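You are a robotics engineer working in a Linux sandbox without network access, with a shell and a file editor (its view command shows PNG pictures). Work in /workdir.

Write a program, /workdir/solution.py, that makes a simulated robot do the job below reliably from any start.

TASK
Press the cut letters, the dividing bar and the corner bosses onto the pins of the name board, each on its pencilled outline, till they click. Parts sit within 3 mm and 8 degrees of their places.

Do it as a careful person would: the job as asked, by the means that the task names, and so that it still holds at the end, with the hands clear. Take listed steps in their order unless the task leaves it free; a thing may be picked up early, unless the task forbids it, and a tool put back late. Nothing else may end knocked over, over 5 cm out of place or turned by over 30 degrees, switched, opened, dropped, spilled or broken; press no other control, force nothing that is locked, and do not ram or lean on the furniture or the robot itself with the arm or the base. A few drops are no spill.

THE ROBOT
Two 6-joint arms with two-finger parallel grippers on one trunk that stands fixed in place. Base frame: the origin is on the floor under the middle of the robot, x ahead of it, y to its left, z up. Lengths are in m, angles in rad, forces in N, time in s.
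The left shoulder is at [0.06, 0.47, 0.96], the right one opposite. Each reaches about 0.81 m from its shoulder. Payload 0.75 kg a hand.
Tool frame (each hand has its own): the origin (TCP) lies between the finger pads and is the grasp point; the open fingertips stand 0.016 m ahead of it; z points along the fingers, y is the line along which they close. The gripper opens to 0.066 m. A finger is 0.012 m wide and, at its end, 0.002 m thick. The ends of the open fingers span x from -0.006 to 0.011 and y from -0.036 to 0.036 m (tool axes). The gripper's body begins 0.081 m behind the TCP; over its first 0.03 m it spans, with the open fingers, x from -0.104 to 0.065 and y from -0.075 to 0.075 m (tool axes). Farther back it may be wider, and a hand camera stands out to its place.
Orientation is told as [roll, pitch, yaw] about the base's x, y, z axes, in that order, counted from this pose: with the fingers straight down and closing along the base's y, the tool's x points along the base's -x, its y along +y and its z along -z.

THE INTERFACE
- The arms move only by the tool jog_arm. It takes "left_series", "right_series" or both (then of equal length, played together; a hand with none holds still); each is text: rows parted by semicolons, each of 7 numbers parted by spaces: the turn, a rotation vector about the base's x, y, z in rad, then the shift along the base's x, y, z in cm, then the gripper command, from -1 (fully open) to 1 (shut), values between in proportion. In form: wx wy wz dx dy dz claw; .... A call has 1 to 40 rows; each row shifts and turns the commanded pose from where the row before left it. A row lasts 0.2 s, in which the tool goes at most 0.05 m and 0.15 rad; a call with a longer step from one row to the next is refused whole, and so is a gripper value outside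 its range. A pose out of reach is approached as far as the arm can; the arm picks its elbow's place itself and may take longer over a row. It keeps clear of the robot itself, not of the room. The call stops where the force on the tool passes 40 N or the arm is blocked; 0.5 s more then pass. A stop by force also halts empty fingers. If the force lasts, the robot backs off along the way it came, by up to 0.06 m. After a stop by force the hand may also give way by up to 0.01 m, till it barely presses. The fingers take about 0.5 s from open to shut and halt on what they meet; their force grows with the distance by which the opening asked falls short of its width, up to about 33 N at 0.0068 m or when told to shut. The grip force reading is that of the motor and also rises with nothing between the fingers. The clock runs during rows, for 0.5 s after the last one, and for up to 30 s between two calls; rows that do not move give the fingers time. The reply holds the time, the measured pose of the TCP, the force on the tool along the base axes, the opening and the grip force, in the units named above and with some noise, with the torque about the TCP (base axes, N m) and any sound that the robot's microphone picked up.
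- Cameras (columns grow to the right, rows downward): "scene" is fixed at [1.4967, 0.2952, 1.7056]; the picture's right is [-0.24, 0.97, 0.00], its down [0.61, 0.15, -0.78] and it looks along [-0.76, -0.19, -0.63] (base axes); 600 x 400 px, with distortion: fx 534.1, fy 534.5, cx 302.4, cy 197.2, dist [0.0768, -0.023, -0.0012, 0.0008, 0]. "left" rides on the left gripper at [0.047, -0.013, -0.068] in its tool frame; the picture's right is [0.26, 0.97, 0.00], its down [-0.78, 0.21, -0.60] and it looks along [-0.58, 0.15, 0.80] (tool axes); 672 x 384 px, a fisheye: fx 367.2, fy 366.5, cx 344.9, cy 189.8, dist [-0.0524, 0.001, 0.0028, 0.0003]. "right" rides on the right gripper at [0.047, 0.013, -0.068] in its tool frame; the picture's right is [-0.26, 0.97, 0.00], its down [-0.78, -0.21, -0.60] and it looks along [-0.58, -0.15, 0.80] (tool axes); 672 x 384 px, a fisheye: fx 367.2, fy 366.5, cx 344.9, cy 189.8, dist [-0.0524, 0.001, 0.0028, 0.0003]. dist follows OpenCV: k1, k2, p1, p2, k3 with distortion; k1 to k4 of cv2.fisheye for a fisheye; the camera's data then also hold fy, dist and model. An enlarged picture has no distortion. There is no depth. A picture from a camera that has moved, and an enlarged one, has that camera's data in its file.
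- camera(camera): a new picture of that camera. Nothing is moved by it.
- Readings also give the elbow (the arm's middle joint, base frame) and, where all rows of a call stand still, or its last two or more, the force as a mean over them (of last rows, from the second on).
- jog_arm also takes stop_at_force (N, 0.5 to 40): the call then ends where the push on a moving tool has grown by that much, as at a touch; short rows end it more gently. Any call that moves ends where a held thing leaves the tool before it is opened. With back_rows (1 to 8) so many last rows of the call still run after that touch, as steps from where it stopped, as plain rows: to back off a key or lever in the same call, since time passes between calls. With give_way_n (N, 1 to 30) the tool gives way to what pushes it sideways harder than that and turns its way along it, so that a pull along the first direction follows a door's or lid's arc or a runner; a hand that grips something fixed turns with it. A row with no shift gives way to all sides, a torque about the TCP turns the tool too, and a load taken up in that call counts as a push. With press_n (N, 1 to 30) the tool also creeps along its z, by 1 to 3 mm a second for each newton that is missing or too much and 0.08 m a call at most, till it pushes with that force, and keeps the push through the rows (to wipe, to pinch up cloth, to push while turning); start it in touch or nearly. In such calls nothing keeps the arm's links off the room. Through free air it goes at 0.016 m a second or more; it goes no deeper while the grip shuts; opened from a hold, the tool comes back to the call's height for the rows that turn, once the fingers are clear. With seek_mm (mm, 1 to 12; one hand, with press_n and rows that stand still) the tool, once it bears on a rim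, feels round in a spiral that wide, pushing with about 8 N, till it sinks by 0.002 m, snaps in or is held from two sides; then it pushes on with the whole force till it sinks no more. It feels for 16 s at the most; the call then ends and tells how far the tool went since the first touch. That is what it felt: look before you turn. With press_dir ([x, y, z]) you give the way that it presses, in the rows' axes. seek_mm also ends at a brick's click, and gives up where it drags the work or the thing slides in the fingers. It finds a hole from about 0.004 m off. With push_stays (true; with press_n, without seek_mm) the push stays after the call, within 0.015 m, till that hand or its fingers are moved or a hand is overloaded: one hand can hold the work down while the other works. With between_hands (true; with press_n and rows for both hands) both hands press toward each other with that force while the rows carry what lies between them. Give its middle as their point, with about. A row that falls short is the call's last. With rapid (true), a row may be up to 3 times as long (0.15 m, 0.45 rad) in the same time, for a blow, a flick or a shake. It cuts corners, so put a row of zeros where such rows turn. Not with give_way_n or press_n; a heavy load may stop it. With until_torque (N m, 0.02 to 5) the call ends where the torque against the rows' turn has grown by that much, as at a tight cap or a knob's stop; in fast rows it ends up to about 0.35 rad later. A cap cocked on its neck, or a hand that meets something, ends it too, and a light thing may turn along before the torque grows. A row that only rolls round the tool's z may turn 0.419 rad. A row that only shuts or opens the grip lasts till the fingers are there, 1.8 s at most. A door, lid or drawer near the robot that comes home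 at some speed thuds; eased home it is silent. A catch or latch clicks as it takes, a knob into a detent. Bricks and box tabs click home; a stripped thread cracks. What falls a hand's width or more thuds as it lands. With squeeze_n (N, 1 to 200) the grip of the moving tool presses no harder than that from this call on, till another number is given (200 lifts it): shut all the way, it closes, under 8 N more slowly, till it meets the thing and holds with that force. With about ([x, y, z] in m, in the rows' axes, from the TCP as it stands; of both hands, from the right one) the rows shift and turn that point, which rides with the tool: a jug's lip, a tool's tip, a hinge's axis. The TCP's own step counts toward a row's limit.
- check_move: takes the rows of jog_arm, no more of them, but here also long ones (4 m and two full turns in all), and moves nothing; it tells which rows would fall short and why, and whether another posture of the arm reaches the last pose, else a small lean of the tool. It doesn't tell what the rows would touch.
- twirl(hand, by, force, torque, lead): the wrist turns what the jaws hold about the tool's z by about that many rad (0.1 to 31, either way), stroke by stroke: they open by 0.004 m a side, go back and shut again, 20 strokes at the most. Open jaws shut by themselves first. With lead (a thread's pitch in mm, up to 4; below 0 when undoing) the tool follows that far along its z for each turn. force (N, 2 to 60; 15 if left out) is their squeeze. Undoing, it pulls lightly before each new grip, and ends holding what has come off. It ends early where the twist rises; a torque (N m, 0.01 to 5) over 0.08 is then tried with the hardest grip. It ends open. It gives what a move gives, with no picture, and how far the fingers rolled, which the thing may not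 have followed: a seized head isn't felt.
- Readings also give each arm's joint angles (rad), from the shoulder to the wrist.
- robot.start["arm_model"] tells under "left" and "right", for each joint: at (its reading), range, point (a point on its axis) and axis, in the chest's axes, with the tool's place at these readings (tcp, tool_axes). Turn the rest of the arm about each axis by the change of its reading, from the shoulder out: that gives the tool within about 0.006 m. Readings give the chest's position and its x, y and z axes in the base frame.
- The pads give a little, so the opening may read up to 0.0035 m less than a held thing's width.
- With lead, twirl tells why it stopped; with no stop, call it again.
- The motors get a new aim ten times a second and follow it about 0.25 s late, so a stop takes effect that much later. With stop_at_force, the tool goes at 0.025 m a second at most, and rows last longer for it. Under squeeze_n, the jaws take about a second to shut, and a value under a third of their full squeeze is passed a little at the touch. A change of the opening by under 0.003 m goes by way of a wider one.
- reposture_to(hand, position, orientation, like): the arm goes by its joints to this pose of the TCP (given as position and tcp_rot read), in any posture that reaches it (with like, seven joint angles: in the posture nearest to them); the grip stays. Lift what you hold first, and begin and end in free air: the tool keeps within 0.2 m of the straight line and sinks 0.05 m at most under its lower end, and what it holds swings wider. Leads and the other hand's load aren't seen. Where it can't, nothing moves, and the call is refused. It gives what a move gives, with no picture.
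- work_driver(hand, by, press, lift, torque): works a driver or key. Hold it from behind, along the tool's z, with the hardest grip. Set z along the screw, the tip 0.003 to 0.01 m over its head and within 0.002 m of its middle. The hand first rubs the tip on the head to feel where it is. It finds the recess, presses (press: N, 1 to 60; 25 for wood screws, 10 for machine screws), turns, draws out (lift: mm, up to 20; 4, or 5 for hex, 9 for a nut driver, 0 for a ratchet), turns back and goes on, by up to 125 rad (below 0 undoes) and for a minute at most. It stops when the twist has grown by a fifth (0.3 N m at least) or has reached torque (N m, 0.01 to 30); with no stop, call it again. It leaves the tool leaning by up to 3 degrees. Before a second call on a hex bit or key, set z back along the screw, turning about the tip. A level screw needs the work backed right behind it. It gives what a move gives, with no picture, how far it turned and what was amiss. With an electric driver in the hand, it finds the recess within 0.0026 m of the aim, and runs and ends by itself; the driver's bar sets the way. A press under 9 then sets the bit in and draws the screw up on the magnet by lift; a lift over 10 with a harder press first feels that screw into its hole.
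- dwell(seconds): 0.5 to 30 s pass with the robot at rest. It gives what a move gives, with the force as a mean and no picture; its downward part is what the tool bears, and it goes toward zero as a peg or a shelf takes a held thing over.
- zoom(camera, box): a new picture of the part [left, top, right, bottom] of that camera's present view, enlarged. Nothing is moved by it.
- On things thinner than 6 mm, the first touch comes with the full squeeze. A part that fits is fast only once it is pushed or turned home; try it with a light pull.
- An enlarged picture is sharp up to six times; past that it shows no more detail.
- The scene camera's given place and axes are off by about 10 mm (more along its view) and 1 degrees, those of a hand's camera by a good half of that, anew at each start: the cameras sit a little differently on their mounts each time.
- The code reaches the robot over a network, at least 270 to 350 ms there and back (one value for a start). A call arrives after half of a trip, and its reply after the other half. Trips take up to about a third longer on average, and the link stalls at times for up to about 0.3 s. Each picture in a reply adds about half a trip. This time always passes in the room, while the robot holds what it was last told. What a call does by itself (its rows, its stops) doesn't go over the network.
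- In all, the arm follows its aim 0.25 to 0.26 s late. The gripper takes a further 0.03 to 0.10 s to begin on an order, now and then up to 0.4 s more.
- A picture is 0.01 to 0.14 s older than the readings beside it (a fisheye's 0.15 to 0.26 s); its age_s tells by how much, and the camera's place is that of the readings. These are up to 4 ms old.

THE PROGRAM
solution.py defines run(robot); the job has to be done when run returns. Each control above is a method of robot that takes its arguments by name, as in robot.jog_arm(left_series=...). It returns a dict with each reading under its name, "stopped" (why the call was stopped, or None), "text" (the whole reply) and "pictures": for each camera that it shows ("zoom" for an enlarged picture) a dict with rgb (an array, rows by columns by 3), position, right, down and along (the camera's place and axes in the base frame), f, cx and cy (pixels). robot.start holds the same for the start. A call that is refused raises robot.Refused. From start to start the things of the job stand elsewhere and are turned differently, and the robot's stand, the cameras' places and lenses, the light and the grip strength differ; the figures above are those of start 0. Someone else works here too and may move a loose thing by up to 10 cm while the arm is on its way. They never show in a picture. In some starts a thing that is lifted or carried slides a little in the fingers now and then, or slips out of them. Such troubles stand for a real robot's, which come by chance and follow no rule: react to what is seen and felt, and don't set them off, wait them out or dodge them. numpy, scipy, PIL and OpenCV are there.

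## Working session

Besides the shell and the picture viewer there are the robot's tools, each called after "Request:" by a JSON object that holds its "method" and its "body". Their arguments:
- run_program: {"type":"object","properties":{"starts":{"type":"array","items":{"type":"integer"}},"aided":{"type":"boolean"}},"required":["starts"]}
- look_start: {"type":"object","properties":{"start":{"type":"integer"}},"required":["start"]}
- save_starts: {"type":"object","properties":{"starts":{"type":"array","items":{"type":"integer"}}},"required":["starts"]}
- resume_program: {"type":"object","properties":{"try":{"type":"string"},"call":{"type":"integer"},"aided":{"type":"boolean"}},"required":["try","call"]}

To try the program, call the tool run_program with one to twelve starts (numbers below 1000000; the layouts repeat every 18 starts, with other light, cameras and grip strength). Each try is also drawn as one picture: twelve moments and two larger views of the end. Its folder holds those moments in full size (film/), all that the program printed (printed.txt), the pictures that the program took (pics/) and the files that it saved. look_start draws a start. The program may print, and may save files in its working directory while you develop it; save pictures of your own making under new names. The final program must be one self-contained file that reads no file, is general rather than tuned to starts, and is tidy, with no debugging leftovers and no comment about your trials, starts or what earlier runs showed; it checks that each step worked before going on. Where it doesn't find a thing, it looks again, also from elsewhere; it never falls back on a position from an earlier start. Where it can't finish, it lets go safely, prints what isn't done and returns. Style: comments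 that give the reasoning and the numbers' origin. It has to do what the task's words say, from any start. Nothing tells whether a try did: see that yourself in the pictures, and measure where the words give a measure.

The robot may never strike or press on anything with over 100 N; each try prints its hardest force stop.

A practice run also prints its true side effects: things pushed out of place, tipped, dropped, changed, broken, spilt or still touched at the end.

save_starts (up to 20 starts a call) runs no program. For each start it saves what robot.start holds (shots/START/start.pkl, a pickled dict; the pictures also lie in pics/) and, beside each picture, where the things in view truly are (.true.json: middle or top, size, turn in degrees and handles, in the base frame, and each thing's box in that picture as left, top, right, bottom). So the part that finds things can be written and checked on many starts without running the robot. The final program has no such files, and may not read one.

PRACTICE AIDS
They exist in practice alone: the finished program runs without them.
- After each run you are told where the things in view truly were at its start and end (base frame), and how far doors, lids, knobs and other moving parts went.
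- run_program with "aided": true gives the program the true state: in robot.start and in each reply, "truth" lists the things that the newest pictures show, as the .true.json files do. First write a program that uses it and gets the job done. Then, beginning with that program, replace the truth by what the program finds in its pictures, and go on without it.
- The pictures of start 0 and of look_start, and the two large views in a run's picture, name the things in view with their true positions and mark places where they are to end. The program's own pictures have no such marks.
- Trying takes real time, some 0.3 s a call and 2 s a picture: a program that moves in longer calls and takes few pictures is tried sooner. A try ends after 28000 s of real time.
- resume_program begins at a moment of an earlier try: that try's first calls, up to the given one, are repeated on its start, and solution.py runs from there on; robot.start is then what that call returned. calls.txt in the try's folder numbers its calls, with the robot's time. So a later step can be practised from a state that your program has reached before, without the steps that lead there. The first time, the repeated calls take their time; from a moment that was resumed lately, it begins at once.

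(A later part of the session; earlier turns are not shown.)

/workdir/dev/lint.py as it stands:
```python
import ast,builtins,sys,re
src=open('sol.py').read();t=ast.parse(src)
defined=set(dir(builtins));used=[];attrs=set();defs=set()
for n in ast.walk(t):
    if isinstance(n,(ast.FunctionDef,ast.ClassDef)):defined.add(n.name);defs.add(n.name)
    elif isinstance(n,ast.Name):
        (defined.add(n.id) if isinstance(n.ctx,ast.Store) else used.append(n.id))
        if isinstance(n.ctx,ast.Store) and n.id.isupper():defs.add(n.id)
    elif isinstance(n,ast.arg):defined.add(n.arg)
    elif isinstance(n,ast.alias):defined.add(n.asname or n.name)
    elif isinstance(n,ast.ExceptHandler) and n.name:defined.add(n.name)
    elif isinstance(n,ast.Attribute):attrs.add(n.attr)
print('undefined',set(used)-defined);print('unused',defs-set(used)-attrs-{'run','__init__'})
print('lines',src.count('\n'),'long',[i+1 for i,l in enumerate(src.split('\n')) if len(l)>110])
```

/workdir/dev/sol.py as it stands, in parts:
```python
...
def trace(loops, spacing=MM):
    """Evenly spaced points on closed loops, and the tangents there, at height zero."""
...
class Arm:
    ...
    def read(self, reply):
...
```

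```bash
cd /workdir/dev; cat > h1.py <<'EOF'
import glob,re,numpy as np
lat={},{}
rows=[]
for d in sorted(glob.glob('../runs/02[4-9]_*')+glob.glob('../runs/03[0-3]_*')):
    try:T=open(d+'/trace.txt').read()
    except: continue
    for leg in T.split('=====')[1:]:
        name=leg.split()[1]; L=leg.split('\n'); ev=[];ctx=''
        for i,l in enumerate(L):
            w=l.split()
            if len(w)<2: continue
            if w[1] in('thread_on','release','inspect','push_on','line_up'):ctx=w[1]
            if w[1]=='threaded':ctx='press'
            if w[1]=='HEARD':
                for s in re.findall('snap|pop',l): ev.append((s,ctx))
            if w[1]=='FINAL': ev.append(('F',np.mean([float(x) for x in l.split('[')[1].strip(' ]').split()])))
        rows.append((d[8:],name,ev))
import collections
H=collections.defaultdict(list)
for d,n,ev in rows:
    k='boss' if n=='boss' else 'bar' if n=='bar' else 'letter'
    for i,e in enumerate(ev):
        if e[0]=='F':
            later=any(x[0]=='snap' for x in ev[i:]); H[k,'unl' if later else 'lat'].append(e[1])
    net=sum(e[0]=='snap' for e in ev)-sum(e[0]=='pop' for e in ev)
    if any(e[0]=='pop' for e in ev) or (any(e[0]=='F' for e in ev) and net!=1): print(d,n,[(a,round(float(b),1) if a=='F' else b) for a,b in ev])
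for k,v in sorted(H.items()): print(k,len(v),np.percentile(v,[0,5,25,50,75,95,100]).round(2))
EOF
python3 h1.py
```

```text
027_start51 boss [('snap', 'press'), ('pop', 'press'), ('F', -1.7), ('snap', 'push_on')]
027_start51 boss [('F', -0.9)]
031_start33 bar [('snap', 'press'), ('pop', 'press'), ('snap', 'press'), ('pop', 'release'), ('F', 1.2), ('snap', 'push_on'), ('F', -0.1)]
032_start18 boss [('snap', 'press'), ('pop', 'press'), ('F', -0.0), ('snap', 'push_on'), ('F', -1.4)]
032_start18 boss [('snap', 'press'), ('pop', 'press'), ('snap', 'press'), ('F', -1.2)]
033_start102 boss [('snap', 'press'), ('pop', 'press'), ('F', -0.7), ('snap', 'push_on'), ('F', -0.7)]
033_start102 boss [('F', -0.9), ('F', -1.0)]
033_start103 boss [('snap', 'press'), ('pop', 'press'), ('F', -1.4), ('snap', 'push_on'), ('F', -1.9)]
033_start104 boss [('pop', 'press'), ('F', -1.8), ('snap', 'push_on'), ('F', -1.9)]
033_start104 boss [('F', -2.0), ('F', -1.9)]
033_start104 o [('F', -0.5), ('F', -0.5)]
033_start105 boss [('F', 0.3), ('F', 0.3)]
033_start106 o [('snap', 'press'), ('pop', 'press'), ('F', -0.6), ('snap', 'push_on'), ('F', -0.7)]
('bar', 'lat') 27 [-0.31 -0.27 -0.08 -0.04 -0.    0.07  0.12]
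('bar', 'unl') 2 [1.23 1.24 1.28 1.34 1.4  1.44 1.45]
('boss', 'lat') 129 [-3.63 -2.48 -1.48 -0.89 -0.3   0.34  0.77]
('boss', 'unl') 6 [-2.17 -2.07 -1.74 -1.54 -0.88 -0.2  -0.03]
('letter', 'lat') 224 [-1.34 -0.92 -0.48 -0.08  0.06  0.22  0.5 ]
('letter', 'unl') 3 [-0.61 -0.51 -0.12  0.36  0.66  0.9   0.96]
```

```bash
cd /workdir/dev; for f in 033_start102 033_start103 033_start104 033_start106 032_start18; do echo == $f; awk '/threaded/{b=prev"\n"} {if($2=="REL")prev=$0; b=b"\n"$0} /pop/{p=1} /release/&&p{print b; p=0; exit}' ../runs/$f/trace.txt | grep -v "^$" | cut -c1-110; done
```

```text
== 033_start102
 1255      REL [ 0.19  0.37 -0.11 -1.11 -0.15  2.53] q [0.69 0.89 1.4  1.08 0.97 1.11]
 1255     threaded True
 1256     p [ 0.12 -0.13  0.2  -0.38  0.98  0.71] F [-1.2  0.5 10.2] op 16.8
 1257     p [ 0.06 -0.25  0.38 -0.4   0.84  0.7 ] F [-0.6  2.8 12.1] op 16.8
 1258     p [-0.21 -0.64  0.76 -0.43  0.37  0.69] F [ 3.4  7.4 14.4] op 16.8
 1259     HEARD snap STOP None
 1259     p [-0.62 -0.94  1.01 -0.32 -0.09  0.56] F [ 0.2  5.9 18.3] op 16.8
 1260     HEARD pop STOP None
 1260     p [-0.6  -1.02  1.16 -0.39 -0.17  0.64] F [ 3.1  5.2 10.9] op 16.8
 1261     p [-0.36 -0.74  0.9  -0.26 -0.04  0.58] F [-1.  -0.4 10.2] op 16.8
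 1261   release 
== 033_start103
 1254      REL [ 0.39 -0.   -0.3   0.14 -0.02  1.76] q [0.67 0.92 1.17 0.55 1.16 1.19]
 1254     threaded True
 1256     p [ 0.02 -0.31  0.11  0.32 -0.26 -1.02] F [7.1 3.1 8.4] op 18.0
 1257     p [-0.07 -0.39  0.1   0.25 -0.27 -1.03] F [-2.4 -1.6 10.9] op 18.0
 1258     p [-0.37 -0.89  0.58  0.25 -0.31 -1.15] F [ 1.9  2.9 12.7] op 18.0
 1260     HEARD snap STOP None
 1260     p [-0.62 -1.07  0.69  0.28 -0.38 -1.11] F [-3.4  0.3 15.6] op 18.0
 1261     p [-0.78 -1.2   0.94  0.15 -0.46 -1.05] F [-5.2 -2.7  8.5] op 18.0
 1262     HEARD pop STOP None
 1262     p [-0.69 -1.1   0.7   0.46 -0.31 -0.92] F [-6.2 -5.1  4.7] op 18.0
 1262   release 
== 033_start104
 1382      REL [ 0.25  0.03 -0.36 -0.35  0.37  0.83] q [0.73 0.94 1.13 0.66 1.17 1.38]
 1382     threaded True
 1384     p [-0.08  0.02 -0.18 -0.34  0.87 -0.22] F [0.3 0.7 8.9] op 17.4
 1385     p [-0.3  -0.41  0.08 -0.04  0.75 -0.94] F [ 2.5  4.  12.6] op 17.4
 1386     p [-0.62 -0.78  0.28  0.05  0.67 -1.37] F [-5.6  0.2 12.7] op 17.4
 1388     p [-1.12 -1.56  0.7   0.59 -0.14 -2.55] F [ 2.3  9.1 13.2] op 17.5
 1388     p [-1.54 -1.88  0.98  0.88 -1.3  -3.7 ] F [-1.6  5.  15.2] op 17.5
 1390     p [-1.81 -2.11  1.27  0.91 -1.64 -3.66] F [-5.9  2.3 17.4] op 17.5
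 1391     p [-2.06 -2.37  1.4   0.99 -2.21 -3.81] F [ 4.2 12.5 21.9] op 17.5
 1392     p [-1.91 -2.19  1.26  1.04 -2.33 -3.95] F [ 4.6  7.7 12.6] op 17.5
 1393     HEARD pop STOP None
 1393     p [-1.31 -1.18  0.73  1.19 -2.26 -3.95] F [-8.  -7.2 10.3] op 17.4
 1393   release 
== 033_start106
  500      REL [-0.61 -0.72 -0.1  -0.11 -0.27  4.69] q [0.8  1.   1.06 0.61 0.7  1.95]
  500     threaded True
  502     p [ 0.03 -0.24  0.04  0.62  0.48  0.  ] F [ 0.4 -0.7  5.5] op 31.6
  503     p [-0.04 -0.4   0.14  0.63  0.4  -0.51] F [5.3 4.7 6.9] op 31.6
  504     p [-0.57 -1.09  0.56  0.62 -0.49 -2.25] F [5.9 6.3 7.2] op 31.6
  505     HEARD snap STOP None
  505     p [-0.95 -1.03  0.6   0.06 -1.72 -4.16] F [-0.2 -0.1 10.7] op 31.6
  506     HEARD pop STOP None
  506     p [-0.8  -0.77  0.59  0.07 -1.66 -4.21] F [-5.4 -5.6  9.6] op 31.6
  507     p [-0.76 -0.64  0.53  0.07 -1.63 -4.32] F [-5.7 -6.5  6.4] op 31.6
  507   release 
== 032_start18
  455      REL [ 0.15  0.07 -0.33 -0.26 -0.22  2.62] q [0.54 0.93 1.17 0.54 1.08 1.29]
  455     threaded True
  456     p [-0.3  -0.11  0.19 -0.85 -0.04 -1.36] F [-0.1  1.   4.9] op 18.1
  457     p [-0.52 -0.32  0.44 -1.05 -0.58 -2.16] F [1.  2.3 9.1] op 18.1
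  458     p [-0.7  -0.49  0.65 -1.03 -0.64 -2.23] F [ 0.7  3.4 12.2] op 18.1
  459     p [-1.01 -0.77  1.02 -1.12 -0.93 -2.26] F [ 1.3  4.5 13.3] op 18.1
  460     HEARD snap STOP None
  460     p [-1.44 -1.05  1.29 -1.26 -1.31 -2.31] F [ 0.6  5.4 16.2] op 18.1
  461     p [-1.43 -1.05  1.29 -1.18 -1.22 -2.2 ] F [1.2 2.8 9.7] op 18.1
  462     HEARD pop STOP None
  462     p [-0.67 -0.56  0.77 -1.14 -1.15 -2.13] F [5.9 3.7 7. ] op 18.1
  462   release 
```

```bash
cd /workdir; wc -l src/*; cat src/80_hand.py
```

```text
   116 src/10_frames.py
   330 src/20_shapes.py
   220 src/20_shapes.py.in
   187 src/30_vision.py
    68 src/33_map.py
   273 src/35_finding.py
   225 src/40_arm.py
    97 src/50_survey.py
    94 src/60_grips.py
   263 src/70_planning.py
   437 src/80_hand.py
   297 src/90_job.py
  2607 total
# ---------------------------------------------------------------------------------------------
# What one hand does: look, take, carry, lay down and press on.
# ---------------------------------------------------------------------------------------------

LOOK_HEIGHT = 40 * MM       # over a part; it is then in view between the open fingers
CARRY_HEIGHT = 46 * MM      # over the table: 17 mm above a seated boss, and a short way to fall
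ENGAGED = 6.5 * MM          # a part that has sunk to this height has its pins 3 mm deep in its holes
MOST_PRESS = 20             # N; letters click at about 4 N and bosses at 10 N; more slides in the fingers
MOST_PUSH = 32              # N, with the fingertips; the robot stops at 40 N


def misfit(shape, goal, pose):
    """How far a part's worst hole is beside its pin, and how high its holes are over the board."""
    holes = carry(inverse(goal) @ pose, shape.holes) - shape.holes
    return np.linalg.norm(holes[:, :2], axis=1).max(), holes[:, 2]


class Hand:
    """An arm with its camera. `held` is the pose of the part in its fingers, in the tool frame."""

    def __init__(self, arm, bench):
        self.arm, self.bench, self.survey = arm, bench, bench.survey
        self.part = self.held = self.grip = None

    def tool(self):
        return self.survey.tool(self.arm)

    def joints_for(self, pose):
        return self.survey.joints_for(self.arm, pose)

    # ---- Looking

    def look(self, wide=False):
        """An enlarged picture: 64 degrees across, or 100 to take in the bar."""
        reply = enlarge(self.arm.robot, self.arm.name, (0, -0.05), 1.2 if wide else 0.62)
        picture = Picture(reply['pictures']['zoom'])
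        self.arm.listen(reply)
        self.arm.refine(picture.told @ inverse(self.arm.mount))
        self.cover_fingers(picture)
        return picture

    def cover_fingers(self, picture):
        picture.blind[:] = 0
        for side in (-1, 1):
            corners = finger_corners(self.arm.opening - MM, side, 70 * MM)
            picture.cover(carry(inverse(self.survey.mount(self.arm)), corners))

    def see_fingers(self, picture):
        """Where the fingers are in the picture tells how the camera is mounted."""
        def view(state):
            return inverse(self.survey.mount(self.arm, state))

        def model(pose):
            return finger_edges(self.arm.opening, inverse(pose)[:3, 3])

        guess, prior = self.survey.expect(view, spread(0.1 * DEG, 0.15 * MM))
        picture.blind[:] = 0
        result = max((search(picture, model, guess, prior, 9 * MM, 3 * MM, start=guess @ level(0, 0, z))
                      for z in (-6 * MM, 0, 6 * MM)), key=lambda one: one.found)
        self.cover_fingers(picture)
        if result.share < 0.85:     # three of the four long edges can be matched from a wrong place
            return False
        self.survey.learn(view, prior, result)
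        self.cover_fingers(picture)
        return True

    def see_board(self, picture, in_front=()):
        """The board's pose by this picture. A right fit finds over half its edges, a wrong one a quarter."""
        def view(state):
            return inverse(self.survey.camera(self.arm, state)) @ self.survey.board(state)

        model = board_model(list(self.bench.seated.values()), in_front)
        guess, prior = self.survey.expect(view, spread(0.12 * DEG, 0.4 * MM))
        result = fit(picture, model, guess, prior, (3, 2, 1, 0.5, 0.25))
        if result.share < 0.5:
            prior = prior + spread([0.2 * DEG, 0.2 * DEG, 2 * DEG], [10 * MM, 10 * MM, MM])
            wider = search(picture, model, guess, prior, 32 * MM, 7 * MM, (-4 * DEG, 0, 4 * DEG))
            if wider.found > 1.2 * result.found and wider.share > 0.42:
                self.survey.loosen_board(10 * MM, 2 * DEG)
                result = wider
            guess, prior = self.survey.expect(view, spread(0.12 * DEG, 0.4 * MM))
            result = fit(picture, model, guess, prior, (1, 0.5, 0.25), result.pose)
        if result.share < 0.42 or result.found < 40:
            raise Trouble(f'the {self.arm.name} camera shows no board where it was')
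        self.survey.learn(view, prior, result)
        return self.survey.camera(self.arm) @ result.pose

    def see_lying(self, picture, shape, pose):
        """The shape and pose of a part that should lie near this pose. Its depth calibrates the arm.

        After a poor fit it is sought one part's height further up, as it may lie on another one.
        """
        table, shape = self.survey.table(), shape.upright

        def view(state):
            rise = self.survey.table(state) - table
            return inverse(self.survey.camera(self.arm, state)) @ shifted(pose, rise * UP)

        guess, prior = self.survey.expect(view, spread(0.12 * DEG, 0.4 * MM))
        prior = prior + lying_spread(shape, pose[2, 3] > table + 4 * MM, 5 * DEG)
        if shape is BOSS:
            return self.see_boss(picture, pose, guess, prior)
        turns, wide = (0, -6 * DEG, 6 * DEG), prior + 2 * lying_spread(shape, True, 5 * DEG)
        result = search(picture, shape.model, guess, prior, 18 * MM, 6 * MM, turns)
        if result.share < 0.6:
            higher = search(picture, shape.model, guess, wide, 24 * MM, 6 * MM, turns,
                            start=guess @ level(0, 0, PART_HEIGHT))
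            if higher.share > result.share + 0.15:
                result, prior = higher, wide
        if result.share < 0.45:
            raise Trouble(f'the {self.arm.name} camera shows no {shape.name} where it was')
        self.survey.learn(view, prior, result)
        found = self.survey.camera(self.arm) @ result.pose
        return shape, found if tilt_of(found) > 2.5 * DEG else level(*found[:3, 3], yaw_of(found))

    def see_boss(self, picture, pose, guess, prior):
        """A boss's size tells little of its depth, so the line of sight is followed to where it stands."""
        ground, camera = pose[2, 3], self.survey.camera(self.arm)
        shape, result = how_boss_lies(picture, guess, prior)
        if result.share < 0.6:
            higher = how_boss_lies(picture, guess @ level(0, 0, PART_HEIGHT), prior)
            if higher[1].share > result.share + 0.15:
                (shape, result), ground = higher, ground + PART_HEIGHT
        if result.share < 0.45:
            raise Trouble(f'the {self.arm.name} camera shows no boss where it was')
        middle = along_sight(camera[:3, 3], carry(camera @ result.pose, 10 * MM * UP), ground + 10 * MM)
        return shape, level(*middle[:2], ground, yaw_of(pose if shape is BOSS else camera @ result.pose))

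    def see_held(self, picture):
        """Measure anew how the part sits in the fingers; it may have slid in them."""
        shape, mount = self.part.shape, self.survey.mount(self.arm)
        guess = inverse(mount) @ (self.held if shape.kind == RED else between_pads(self.held, self.grip))
        # A boss's size gives its height to a millimetre only; the arm knew it better in taking it.
        prior = part_spread(shape, 1.5 * DEG, [2 * MM, 2 * MM, 0.4 * MM if shape is BOSS else 2 * MM])
        result = fit(picture, shape.model, guess, prior, (2, 1, 0.5, 0.5, 0.25))
        if result.share < 0.5:
            wider = search(picture, shape.model, guess, part_spread(shape, 8 * DEG, 5 * MM), 8 * MM, 4 * MM)
            result = max(result, wider, key=lambda one: one.found)
        if result.share < 0.35:
            raise Trouble(f'the {self.arm.name} camera shows no {shape.name} in the fingers')
        self.held = mount @ result.pose
        return result

    def see_bar(self, pose, cov):
        """Refine the bar's pose in the board's frame with the scene camera, which sees it from the side.

        The hand's camera shows how the bar lies sideways, but not its ends, and its height only roughly.
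        """
        board = inverse(self.survey.scene_camera) @ self.survey.board()
        x, y, depth = (board @ pose)[:3, 3]
        reply = enlarge(self.arm.robot, 'scene', (x / depth, y / depth), 130 * MM / depth)
        picture = Picture(reply['pictures']['zoom'])
        model = board_model(list(self.bench.seated.values()), [Part(BAR, board @ pose)])
        board = fit(picture, model, board, spread(0.2 * DEG, 3 * MM), (3, 2, 1, 0.5))
        # The first fit's errors are about four times what its covariance says.
        prior = np.linalg.inv(np.linalg.inv(16 * cov) + np.linalg.inv(part_spread(BAR, 1.0, 1.0)))
        guess = board.pose @ pose
        bar = max((fit(picture, BAR.model, guess, prior, (3, 2, 1, 0.5, 0.5), guess @ level(x * MM, 0))
                   for x in (0, -8, 8, -16, 16)), key=lambda one: one.found)
        return inverse(board.pose) @ bar.pose if min(board.share, bar.share) > 0.3 else pose

    def relate(self, picture, shape, result):
        """The poses of the board and of a part fitted in the same picture, so the arm's errors drop out."""
        board = self.see_board(picture, [Part(shape, result.pose)])
        pose = self.survey.camera(self.arm) @ result.pose
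        return board, board @ self.see_bar(inverse(board) @ pose, result.cov) if shape is BAR else pose

    def measure(self, home):
        """Measure how the part is held, and tell where it has to go."""
        picture = self.look()
        board, pose = self.relate(picture, self.part.shape, self.see_held(picture))
        self.held = inverse(self.tool()) @ pose
        return board @ home

    # ---- Moving

    def travel(self, joints):
        """Move the empty hand, well above all that lies under its way."""
        corners = carry_all(self.survey.tool(self.arm, joints=self.arm.route(joints)), HAND_CORNERS)
        tallest = lookup(widened(self.bench.obstacles(), 20 * MM), corners).max()
        self.arm.travel(joints, self.survey.table() + max(tallest, 35 * MM) + 35 * MM)

    def park(self):
        for _ in range(3):
            if np.abs(self.arm.joints - self.arm.parked).max() > 0.1:
                with contextlib.suppress(Trouble):
                    self.travel(self.arm.parked)

    def rise(self, height):
        self.arm.glide(self.joints_for(shifted(self.tool(), height * UP)))

    def settle_at(self, pose, tries):
        joints = self.joints_for(pose)
        if joints[2] < LOWEST[2] or abs(joints[5] - self.arm.joints[5]) > 1:
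            raise Trouble(f'the {self.arm.name} arm is badly placed for the next move')
        self.arm.settle(joints, tries)
        return pose[:3, 3] - self.tool()[:3, 3]

    def view(self, spot, sideways, lean, opening, wide=False):
        """Look down with the hand at this spot, or as near to it as the arm easily gets."""
        way = (spot - SHOULDER[self.arm.name]) * (1, 1, 0)
        rotation = leaning(np.arctan2(way[1], way[0]) - SENSE[self.arm.name] * sideways, lean)
        for short in np.arange(0, 0.5, 0.02):
            joints = self.joints_for(frame(rotation, spot - short * way))
            if joints[2] > 0.7:
                break
        self.arm.set_opening(opening)
        self.travel(joints)
        return self.look(wide)

    def view_board(self, sideways, lean, opening, depth):
        """Look down on the board, at a point this far in from its edges on the arm's side."""
        board, half = self.survey.board(), BOARD_HALF - depth
        spot = np.clip(carry(inverse(board), SHOULDER[self.arm.name])[:2], -half, half)
        return self.view(carry(board, np.r_[spot, 80 * MM]), sideways, lean, opening)

    def calibrate(self):
        """Views with the wrist turned different ways tell the joints' offsets apart."""
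        fingers = boards = 0
        for view in ((0.5, 30 * DEG, 40 * MM, 80 * MM), (-0.7, 38 * DEG, 20 * MM, 50 * MM),
                     (1.5, 20 * DEG, 56 * MM, 50 * MM), (-0.4, 38 * DEG, 30 * MM, 95 * MM),
                     (0.9, 38 * DEG, 50 * MM, 30 * MM), (-1.3, 25 * DEG, 40 * MM, 30 * MM)):
            try:
                picture = self.view_board(*view)
                fingers += self.see_fingers(picture)
                if fingers:
                    self.see_board(picture)
                    boards += 1
            except Trouble as trouble:
                print(f'Looking from elsewhere: {trouble}.')
            if fingers >= 2 and boards >= 3:
                return
        raise Trouble(f'the {self.arm.name} arm could not be calibrated')

    # ---- Taking and carrying

    def approach(self, leg):
        """Go over the part and find it again from close by; tell whether it lies as the leg expects."""
        part, shape, start = leg.part, leg.part.shape, leg.start
        self.arm.set_opening(FULL_OPENING)
        self.travel(self.joints_for(shifted(start @ leg.grip, LOOK_HEIGHT * UP)))
        part.shape, part.pose = self.see_lying(self.look(shape is BAR), shape, start)
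        leg.start = part.pose
        return part.shape is shape and abs(yaw_of(inverse(start) @ part.pose)) < 20 * DEG

    def drag(self, leg):
        """Draw a part over the table. The joints give, so aiming 10 mm too low presses with 5 N."""
        start, end = leg.start @ leg.grip, self.survey.board() @ leg.goal @ leg.grip
        self.arm.set_opening(5 * MM)
        for height in (20 * MM, 8 * MM):
            self.settle_at(shifted(start, height * UP), 2)
        way = np.vstack([np.linspace(4 * MM * UP, -10 * MM * UP, 4),
                         np.linspace(0, (end - start)[:3, 3] * (1, 1, 0), 12) - 10 * MM * UP])
        self.arm.follow(self.joints_for(shifted(start, way)))
        self.rise(LOOK_HEIGHT)

    def take(self, leg):
        shape, arm = leg.part.shape, self.arm
        arm.set_opening(leg.width + ROOM_TO_TAKE)
        self.settle_at(shifted(leg.start @ leg.grip, 17 * MM * UP), 3)
        for _ in range(4):      # each move scatters by a millimetre or two
            short = self.settle_at(leg.start @ leg.grip, 2)
            if np.linalg.norm(short) < 2 * MM or short[2] < -5 * MM and arm.force[2] > 8:
                break
        if short[2] < -3 * MM or np.linalg.norm(short[:2]) > 3.5 * MM:
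            raise Trouble(f'the fingers did not get down beside the {shape.name}')
        arm.open_to(0)
        if not -3.5 * MM < arm.opening - leg.width < 1.5 * MM:      # the pads give a little
            raise Trouble(f'the fingers did not shut to the width of the {shape.name}')
        self.part, self.grip = leg.part, leg.grip
        self.held = between_pads(inverse(self.tool()) @ leg.start, leg.grip)
        self.bench.loose.remove(leg.part)

    def check_hold(self):
        if self.arm.opening < 4 * MM:
            raise Trouble(f'the {self.part.shape.name} has left the fingers')

    def carry_to(self, goal, height):
        """Bring the part to this height over the goal, no higher on the way than is needed."""
        start, end = self.tool(), goal @ inverse(self.held)
        lift = self.survey.table() + CARRY_HEIGHT - np.array([(start @ self.held)[2, 3], goal[2, 3]])
        path = swing(self.arm.name, shifted(start, lift[0] * UP), shifted(end, lift[1] * UP),
                     self.held[:3, 3], self.bench.hub(self.arm))
        points = carry_all(path, np.vstack([carry(self.held, self.part.shape.corners[::5]), BODY_POINTS]))
        below = lookup(widened(self.bench.heights(), 8 * MM), points) + self.survey.table()
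        joints = self.joints_for(shifted(path, max((below + 15 * MM - points[..., 2]).max(), 0) * UP))
        if np.abs(np.diff(np.vstack([self.arm.joints, joints]), axis=0)).max() > 0.8:
            raise Trouble(f'the {self.arm.name} arm has no smooth way to carry the {self.part.shape.name}')
        self.arm.glide(joints[0], 10 * MM)
        self.check_hold()
        self.arm.follow(joints[1:])
        self.check_hold()
        self.settle_at(shifted(end, height * UP), 1)

    def lay_down(self, goal):
        """Set the part down till it bears on what is below, and let go."""
        self.settle_at(shifted(goal, 8 * MM * UP) @ inverse(self.held), 3)
        short = self.settle_at(shifted(goal, -MM * UP) @ inverse(self.held), 2)[2]
        if short < -7 * MM:
            raise Trouble(f'the {self.part.shape.name} met something above its spot')
        self.part.pose = shifted(self.tool() @ self.held, (goal - self.tool() @ self.held)[2, 3] * UP)
        self.bench.loose.append(self.part)
        self.release()

    def put_back(self, spot):
        """After trouble: lay down what is still held where it came from, open the fingers and rise."""
        if self.part and self.arm.opening > 4 * MM:
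            try:
                self.carry_to(spot, 24 * MM)
                self.lay_down(spot)
                return
            except Trouble as trouble:
                print(f'Letting go where it is: {trouble}.')
        with contextlib.suppress(Trouble):
            self.release()

    def release(self):
        """Open just enough to clear the part, not its neighbours, and draw back upwards."""
        self.part = self.held = None
        self.arm.open_to(self.arm.opening + ROOM_TO_LEAVE + MM)
        self.rise(LOOK_HEIGHT)

    # ---- Pressing on

    def slopes(self, pose):
        """How a frame that rides with the tool turns and shifts, in its own axes, with each joint."""
        near = self.survey.tool(self.arm, joints=self.arm.joints + 1e-5 * np.eye(6)) @ inverse(self.tool())
        return np.column_stack([change_between(pose, move @ pose) / 1e-5 for move in near])

    def creep(self, goal, drop):
        """One small step towards the spot over the goal, and downwards by `drop`.

        Steps over 1.2 mm would shake the joints. The shoulder only ever goes down: turned round,
        it would stick for 20 mm of command and let the other joints pull the part aside.
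        """
        lever, slopes = self.part.shape.lever, self.slopes(self.tool() @ self.held)
        wanted = np.r_[-change_between(goal, self.tool() @ self.held)[:5], -drop]
        tilt = min(DEG, 0.8 * MM / lever)
        weights = 1 / np.array([tilt, tilt, 0.2 * MM / lever, 0.2 * MM, 0.2 * MM, 0.3 * MM])
        for shoulder in (1, 0):
            weighted = slopes * weights[:, None] * [1, shoulder, 1, 1, 1, 1]
            step = np.linalg.solve(weighted.T @ weighted + np.eye(6) / 0.01 ** 2,
                                   weighted.T @ (wanted * weights))
            if step[1] >= 0:
                break
        size = np.linalg.norm((slopes @ step).reshape(2, 3), axis=1) / (0.006, 1.2 * MM)
        self.arm.play([self.arm.aim + step / max(*size, 1)])
        self.check_hold()

    def line_up(self, home):
        """Bring the holes over the pins, 2 mm above their tips."""
        shape = self.part.shape
        goal = self.measure(home)
        self.settle_at(shifted(goal, 22 * MM * UP) @ inverse(self.held), 3)
        self.settle_at(shifted(goal, 16 * MM * UP) @ inverse(self.held), 1)
        for _ in range(3):
            for _ in range(14):
                beside, heights = misfit(shape, goal, self.tool() @ self.held)
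                if beside < 0.4 * MM and heights.min() < PIN_HEIGHT + 2.5 * MM:
                    break
                self.creep(goal, np.clip(heights.min() - PIN_HEIGHT - 2 * MM, 0, 0.9 * MM))
            goal = self.measure(home)
            if misfit(shape, goal, self.tool() @ self.held)[0] < 0.8 * MM:
                break
        return goal

    def thread_on(self, home):
        """Lower the part onto its pins; tell whether they are in its holes.

        A hole finds its pin from 0.7 mm off. Where the part rests on the tips instead, it is
        measured again and then led round in a ring under a light touch.
        """
        shape, goal = self.part.shape, self.line_up(home)
        free = np.mean([self.arm.force[2], 2.5])        # friction reads as 2 to 3 N on the way down
        for x, y in [(0, 0), (0, 0), *ellipse(0.9 * MM, 0.9 * MM, 6)]:
            aim, bearing = goal @ level(x, y), 0
            for _ in range(20):
                beside, heights = misfit(shape, aim, self.tool() @ self.held)
                touching = self.arm.force[2] > free + 3
                bearing += touching
                if heights.min() < 2.5 * MM or bearing > (2 if beside < 0.3 * MM else 7):
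                    break
                at_tips = heights.min() > PIN_HEIGHT - MM and beside > 0.45 * MM
                self.creep(aim, 0 if touching else 0.3 * MM if at_tips else 0.9 * MM)
            if (x, y) == (0, 0) or heights.max() < ENGAGED + MM:
                self.survey.loosen_board(0.5 * MM, 0.2 * DEG)
                goal = self.measure(home)
                beside, heights = misfit(shape, goal, self.tool() @ self.held)
                if heights.max() < ENGAGED and beside < 1.5 * MM:
                    return True
                if heights.min() < ENGAGED and beside > 2.5 * MM:       # down beside the pins
                    return False
        return False

    def press(self, point, most):
        """Push straight down at this point, harder and harder up to `most` N, till it clicks.

        The joints act as springs, so each is given the extra angle that its share of the force needs.
        """
        arm = self.arm
        clicks, aim, per_newton = arm.clicks, arm.aim, -self.slopes(level(*point))[5] / Arm.STIFFNESS
        self.survey.loosen_board(MM, 0.5 * DEG)
        for force in range(2, most + 1, 2):
            arm.play([aim + force * per_newton])
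            if arm.clicks > clicks or arm.force[2] > most or np.linalg.norm(arm.force) > MOST_PUSH:
                break
        for share in (0.6, 0.3):
            arm.play([aim + share * force * per_newton])

    def push_on(self, part):
        """Push on top of a part that is on its pins, with the fingertips over each hole in turn."""
        shape, rotation, clicks = part.shape, self.tool()[:3, :3], self.arm.clicks
        spots = carry(part.pose, shape.holes * (0.6 if shape is BAR else 1) + shape.height * UP)
        self.arm.set_opening(5 * MM)
        for spot in 2 * sorted(spots, key=lambda spot: -spot[2]):
            tool = frame(rotation, spot - rotation @ FINGER_TIP[0])
            if self.arm.clicks == clicks and posture_cost(self.joints_for(tool), False) < NO_GOOD:
                for height in (30 * MM, 14 * MM, 6 * MM):
                    self.settle_at(shifted(tool, height * UP), 2)
                self.arm.glide(self.joints_for(shifted(tool, -MM * UP)), 3 * MM)
                if self.arm.clicks == clicks:
                    self.press(spot, MOST_PUSH)
                self.rise(30 * MM)

    def inspect(self, part, home):
        """Look at a part that lies near its place, and tell its misfit."""
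        shape = part.shape
        self.arm.open_to(FULL_OPENING)
        picture = self.look()
        result = fit(picture, shape.model, inverse(self.survey.camera(self.arm)) @ part.pose,
                     part_spread(shape, 2 * DEG, 3 * MM), (3, 2, 1, 0.5, 0.25))
        if result.share < 0.35:
            raise Trouble(f'the {self.arm.name} camera shows no {shape.name} on its outline')
        board, part.pose = self.relate(picture, shape, result)
        return misfit(shape, board @ home, part.pose)
```

```bash
cd /workdir; cat src/90_job.py; cat dev/build.py
```

```text
# ---------------------------------------------------------------------------------------------
# The job.
# ---------------------------------------------------------------------------------------------

class Job:
    MOST_TROUBLES = 6       # with one shape, before it is given up

    def __init__(self, robot):
        self.robot, self.survey = robot, Survey(camera_pose(robot.start['pictures']['scene']))
        self.bench = Bench(self.survey, [Arm(robot, name) for name in SENSE])
        self.hands = {arm: Hand(arm, self.bench) for arm in self.bench.arms}
        self.first_seen = None          # the board's pose at the outset, in the scene camera's frame
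        self.clicked = set()            # the places at which a click was heard
        self.troubles = dict.fromkeys(SHAPES.values(), 0)

    def use(self, arm):
        """The hand of this arm, with the other one out of the way."""
        for other, hand in self.hands.items():
            if other is not arm:
                hand.park()
        return self.hands[arm]

    def missing(self):
        """The shapes of parts that are neither seated nor known to lie anywhere."""
        shapes = [shape for index, (shape, _) in enumerate(PLACES) if index not in self.bench.seated]
        for part in self.bench.loose:
            shapes.remove(part.shape.upright)
        return shapes

    # ---- Finding the board and the parts

    def scene(self, whole_bench):
        """A sharp scene picture with the arms out of the way, and the board's pose in that camera."""
        for hand in self.hands.values():
            hand.park()
        for _ in range(3):
            plain = self.robot.camera(camera='scene')['pictures']['scene']
            overview, _ = straighten(plain, plain['f'], *field_of(plain))
            guesses = board_guesses(overview, self.survey.scene_camera)[:2]
            if whole_bench:
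                guesses.insert(0, self.survey.board())
                spots = grid_points(20 * MM, self.survey.table()).reshape(-1, 3)
                reach = np.linalg.norm(spots[:, None] - list(SHOULDER.values()), axis=2).min(1)
                spots = spots[(reach < 0.81) & (spots[:, 0] > 0.22)]
            elif guesses:
                spots = np.vstack([carry(guess, BOARD_EDGES[::20, :3] * 1.1) for guess in guesses])
            else:
                continue
            picture = sharp_scene(self.robot, plain, spots)
            seen = find_board(picture, self.survey.scene_camera, guesses, list(self.bench.seated.values()))
            if seen is not None:
                return picture, seen
        raise Trouble('the scene camera shows no board')

    def prepare(self):
        for arm in self.hands:
            arm.take_up_again()     # the first command isn't quite the pose that is read
            arm.travel(arm.parked, arm.told[2, 3] - 30 * MM)
        self.measure_all()

    def measure_all(self):
        """Find the board, and bring both arms and the scene camera into agreement about it."""
        for _ in range(3):
            _, before = self.scene(False)
            board = self.survey.scene_camera @ before
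            self.survey.forget()
            self.survey.state[Survey.BOARD] = *board[:3, 3], yaw_of(board)
            self.survey.loosen_board(15 * MM, 1.5 * DEG, 12 * MM)
            try:
                for arm in self.hands:
                    self.use(arm).calibrate()
                picture, seen = self.scene(True)
                if np.linalg.norm(change_between(before, seen)[3:5]) < 3 * MM:
                    self.survey.scene_camera = self.survey.board() @ inverse(seen)
                    self.first_seen = seen if self.first_seen is None else self.first_seen
                    return self.take_stock(picture, seen)
            except Trouble as trouble:
                print(f'Looking for the board again: {trouble}.')
        raise Trouble('the board could not be measured')

    def measure_again(self):
        """Like measure_all, but if that fails the measures so far are better than none."""
        kept = copy.deepcopy(vars(self.survey))
        try:
            self.measure_all()
        except Trouble as trouble:
            print(f'Keeping the earlier measures: {trouble}.')
            vars(self.survey).update(kept)
            self.take_stock(*self.scene(True))

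    def take_stock(self, picture, seen):
        """Find all parts that aren't seated, and what else stands about."""
        bench, board = self.bench, self.survey.scene_camera @ seen
        change = inverse(self.survey.board()) @ board
        if np.linalg.norm(change[:2, 3]) > 5 * MM or abs(yaw_of(change)) > 1.5 * DEG:
            self.survey.move_board(board, 4 * MM, DEG)
        if np.linalg.norm(change[:2, 3]) > 25 * MM:     # someone has moved it, so it belongs there now
            self.first_seen = self.first_seen @ change
        board = self.survey.board()
        bench.loose = []
        bench.loose = find_parts(picture, self.survey.scene_camera, board, self.missing(), bench.parts())
        self.look_around(picture)
        if not bench.table_top.any():       # later on, a part that has slipped may overhang the table
            outlines = [board_outline(board)] + [part.outlines()[0] for part in bench.loose]
            paint(bench.table_top, [hull_of(np.vstack(outlines))], 1)
        bench.clutter = map_clutter(picture, self.survey.scene_camera, board, bench.parts(), bench.table_top)

    def look_around(self, scene):
        """Look for missing parts with the hands' cameras.

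        First from close by, where the scene picture shows something like them: one that lies aslant
        is hard to make out from the side. Then from high up, for one that is hidden from there; the
        hands stay between the shoulders' lines, since furniture may stand at the table's ends.
        """
        bench, survey, spots = self.bench, self.survey, []
        for _, part in guess_parts(scene, survey.scene_camera, survey.board(), self.missing(), bench.parts()):
            spot = np.r_[part.pose[:2, 3], survey.table() + 90 * MM]
            if len(spots) < 3 and all(np.linalg.norm(spot - other) > 50 * MM for other, _ in spots):
                spots.append((spot, False))
        spots += [(np.array([x, y, survey.table() + 0.17]), True)
                  for y in (0.44, 0.14, -0.14, -0.44) for x in (0.45, 0.62)]
        for spot, wide in spots:
            if all(self.troubles[shape] >= self.MOST_TROUBLES for shape in self.missing()):
                return
            arm = min(self.hands, key=lambda arm: np.linalg.norm(spot - SHOULDER[arm.name]))
            with contextlib.suppress(Trouble):
                picture = self.use(arm).view(spot, 0.5, 33 * DEG, FULL_OPENING, wide)
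                bench.loose += find_parts(picture, survey.camera(arm), survey.board(), self.missing(),
                                          bench.parts(), np.arange(0, 25, 8) * MM)

    # ---- One part

    @contextlib.contextmanager
    def listening(self, hand, place):
        """A click that comes meanwhile is that of this place."""
        clicks = hand.arm.clicks
        try:
            yield
        finally:
            if hand.arm.clicks > clicks:
                self.clicked.add(place)
                hand.part = None        # it is fast now and must not be lifted again

    def place_under(self, part):
        """The free place that a part lies at or close to, and that place's pose on the board; else None."""
        for place, turn in itertools.product(self.bench.free_places(part.shape), part.shape.turns):
            home = PLACES[place][1] @ level(0, 0, 0, turn)
            if misfit(part.shape, self.survey.board() @ home, part.pose)[0] < 6 * MM:
                return place, home
        return None

    def confirm(self, hand, part, place, home):
        """Tell whether a part that lies at this place is on its pins, and if so see it pressed home."""
        beside, heights = hand.inspect(part, home)
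        if place not in self.clicked:
            if beside > 2 * MM or heights.max() > ENGAGED + MM:
                return False
            with self.listening(hand, place):
                hand.push_on(part)
            beside, heights = hand.inspect(part, home)
        # A click may have gone unheard: after the full push, one that lies flat on the board counts too.
        if beside > 3 * MM or heights.mean() > (3.5 if place in self.clicked else 1) * MM:
            raise Trouble(f'the {part.shape.name} lies {beside / MM:.1f} mm beside its pins and '
                          f'{heights.mean() / MM:.1f} mm high')
        self.bench.loose = [other for other in self.bench.loose if other is not part]
        self.bench.seated[place] = Part(part.shape, home)
        self.troubles[part.shape] = 0
        return True

    def seat(self, hand, part, place, home):
        """Thread the held part onto its pins and press it home."""
        hand.carry_to(self.survey.board() @ home, 24 * MM)
        clicks = hand.arm.clicks
        with self.listening(hand, place):
            for _ in range(2):
                if hand.thread_on(home) or hand.arm.clicks > clicks:
                    break
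                hand.rise(14 * MM)
            else:
                raise Trouble(f'the {part.shape.name} did not go onto its pins')
            if hand.arm.clicks == clicks:
                hand.press(carry(hand.tool(), PINCH), MOST_PRESS)
            if hand.arm.clicks > clicks and part.shape is not BOSS:
                self.draw_nearer(hand, place)
            hand.release()
        part.pose = self.survey.board() @ home
        if not self.confirm(hand, part, place, home):
            raise Trouble(f'the {part.shape.name} is not on its pins')

    def draw_nearer(self, hand, done):
        """Where far places are barely in reach, slide the board by the part that has just clicked."""
        start, board = hand.tool(), self.survey.board()
        places = [place for index, place in enumerate(PLACES) if index not in (done, *self.bench.seated)]
        slid = (board - self.survey.scene_camera @ self.first_seen)[:3, 3] * (1, 1, 0)
        shift = self.bench.best_slide(places, slid, start[:3, 3])
        if shift is not None:
            hand.arm.glide(hand.joints_for(shifted(start, shift - MM * UP)), 3 * MM)
            self.survey.move_board(shifted(board, (hand.tool() - start)[:3, 3]), 3 * MM, 2 * DEG)

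    def carry_out(self, leg):
        hand = self.use(leg.arm)
        if not hand.approach(leg):
            return
        if leg.width == 0:
            hand.drag(leg)
            raise Trouble(f'the {leg.part.shape.name} could not be pinched and was drawn closer')
        under = self.place_under(leg.part)
        if under and self.confirm(hand, leg.part, *under):
            return
        hand.take(leg)
        if leg.place is not None:
            self.seat(hand, leg.part, leg.place, leg.goal)
            return
        goal = self.survey.board() @ leg.goal
        hand.carry_to(goal, 24 * MM)
        on_board = over_board(self.survey.board(), goal[:3, 3])
        if isinstance(leg.part.shape, Fallen):      # the next look will tell how it has come to rest
            hand.lay_down(goal)
            leg.part.shape = BOSS
            leg.part.pose = level(*goal[:2, 3], self.survey.table() + on_board * BOARD_THICKNESS)
        elif on_board:
            hand.lay_down(hand.measure(leg.goal))
        else:
            hand.see_held(hand.look())
            hand.lay_down(goal)

    def attempt(self, leg):
        """Carry out one leg and tell whether that worked; if not, leave the hand empty and clear."""
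        try:
            self.carry_out(leg)
            return True
        except (Trouble, self.robot.Refused) as trouble:
            print(f'Trying again: {trouble}.')
            self.troubles[leg.part.shape.upright] += 1
            self.bench.failed.append(leg)
            self.hands[leg.arm].put_back(leg.start)
            return False

    # ---- All parts

    def doubt_popped(self):
        """After a pop that no click has made up for, the parts around it count as loose again."""
        bench = self.bench
        pops = [arm.pops.pop() for arm in self.hands for _ in range(len(arm.pops))]
        if sum(arm.clicks for arm in self.hands) < len(bench.seated):
            for place, part in zip(list(bench.seated), bench.seated_parts()):
                corners = carry(part.pose, part.shape.outline[:, :3])
                if any(np.linalg.norm(corners - pop, axis=1).min() < 60 * MM for pop in pops):
                    del bench.seated[place]
                    self.clicked.discard(place)
                    bench.loose.append(part)

    def finish(self, kinds):
        """Seat all parts of these kinds. After any trouble, things are found anew and planned anew."""
        setbacks = 0
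        for _ in range(80):
            self.doubt_popped()
            shapes = [shape for shape, count in self.troubles.items()
                      if shape.kind in kinds and count < self.MOST_TROUBLES and self.bench.free_places(shape)]
            if not shapes:
                return
            parts = [part for part in self.bench.loose if part.shape.upright in shapes]
            leg = self.bench.next_leg(parts) if parts else None
            if leg is None or leg.cost > NO_GOOD:
                print('Looking again: a part is missing or out of reach.')
                for shape in shapes:
                    self.troubles[shape] += 2
            elif self.attempt(leg):
                setbacks = 0
                continue
            setbacks += 1
            if setbacks % 3 == 0:       # so many in a row suggest that an arm is measured wrongly
                self.measure_again()
            else:
                self.take_stock(*self.scene(True))

    def report(self):
        left = [shape.name for index, (shape, _) in enumerate(PLACES) if index not in self.bench.seated]
        print(f'Not pressed on: {", ".join(left)}.' if left else 'All 13 parts are pressed on.')


def run(robot):
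    job = Job(robot)
    try:
        job.prepare()
        for kinds in ({RED}, {RED, BLUE}, {RED, BLUE, BRASS}):      # letters, bar, bosses: the task's order
            job.finish(kinds)
    except Exception as trouble:        # whatever it is, the hands must still let go and get clear
        print(f'Giving up: {trouble}.')
    for hand in job.hands.values():
        try:
            if hand.part:
                hand.release()
            hand.park()
        except (Trouble, robot.Refused) as trouble:
            print(f'The {hand.arm.name} arm is not parked: {trouble}.')
    job.report()
import glob,sys,os
os.chdir(os.path.dirname(os.path.abspath(__file__)))
open('../src/20_shapes.py','w').write(open('../src/20_shapes.py.in').read().replace('@LETTERS@',open('letters.txt').read()))
s=''.join(open(f).read() for f in sorted(glob.glob('../src/*.py')))
open('sol.py','w').write(s)
if len(sys.argv)>1:
    open('../solution.py','w').write((s+''.join(open(f).read() for f in sys.argv[1:] if f!='final')).rstrip()+'\n')
```

```bash
cd /workdir/dev; python3 build.py final; python3 lint.py; cd /workdir; wc solution.py; diff -rq src dev/src_033; grep -n -i -E "truth|open\(|imwrite|np\.save|pickle|debug|TODO|trial|start [0-9]|run 0" solution.py | cut -c1-160; python3 -c "import ast;ast.parse(open('solution.py').read());print('ok')"; sed -n 1,60p solution.py | cut -c1-130
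```

```text
undefined set()
unused set()
lines 2387 long []
  2387  15468 126111 solution.py
ok
"""Press the cut letters, the dividing bar and the corner bosses onto the pins of the name board.

The holes forgive about 0.7 mm, while the arms are read several millimetres and degrees wrong. So:
1. The scene camera finds the board and the parts by their outlines, and each arm is calibrated by
   looking at its own fingers and at the board.
2. Each part is found again from close by and pinched. Where one grip can't serve both ends of its
   way, it is laid down in between and taken up anew.
3. Over its place, the part and the pencilled outlines are measured in one picture. It is lowered in
   small steps till the pins are in its holes, and pressed till it clicks.
4. The hand lets go and looks whether the part lies flat on its outline.
Whenever a step fails, say because a part has slipped or been moved, all is found and planned anew.
Lengths are in m and angles in rad, unless a comment says otherwise.
"""
import contextlib
import copy
import itertools

import cv2
import numpy as np
from scipy import ndimage
from scipy.spatial.transform import Rotation

MM = 1e-3
DEG = np.pi / 180
UP = np.array([0.0, 0.0, 1.0])


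# ---------------------------------------------------------------------------------------------
# Frames. A pose is a 4 x 4 matrix; a small change of one is [turn (3), shift (3)] in its own axes.
# ---------------------------------------------------------------------------------------------

def frame(rotation=np.eye(3), position=(0, 0, 0)):
    rotation, position = np.asarray(rotation), np.asarray(position)
    pose = np.zeros(np.broadcast_shapes(rotation.shape[:-2], position.shape[:-1]) + (4, 4))
    pose[..., :3, :3], pose[..., :3, 3], pose[..., 3, 3] = rotation, position, 1
    return pose


def about(axis, angle):
    """Rotation about axis 0, 1 or 2; the angle may be an array."""
    i, j = (axis + 1) % 3, (axis + 2) % 3
    rotation = np.zeros(np.shape(angle) + (3, 3))
    rotation[..., axis, axis] = 1
    rotation[..., i, i] = rotation[..., j, j] = np.cos(angle)
    rotation[..., j, i], rotation[..., i, j] = np.sin(angle), -np.sin(angle)
    return rotation


def level(x, y, z=0.0, yaw=0.0):
    return frame(about(2, yaw), (x, y, z))


def shifted(pose, shift):
    """The pose moved along the axes of the frame that it is given in."""
    return frame(pose[..., :3, :3], pose[..., :3, 3] + shift)


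def inverse(pose):
    back = np.swapaxes(pose[..., :3, :3], -1, -2)
    return frame(back, -(back @ pose[..., :3, 3:])[..., 0])
```

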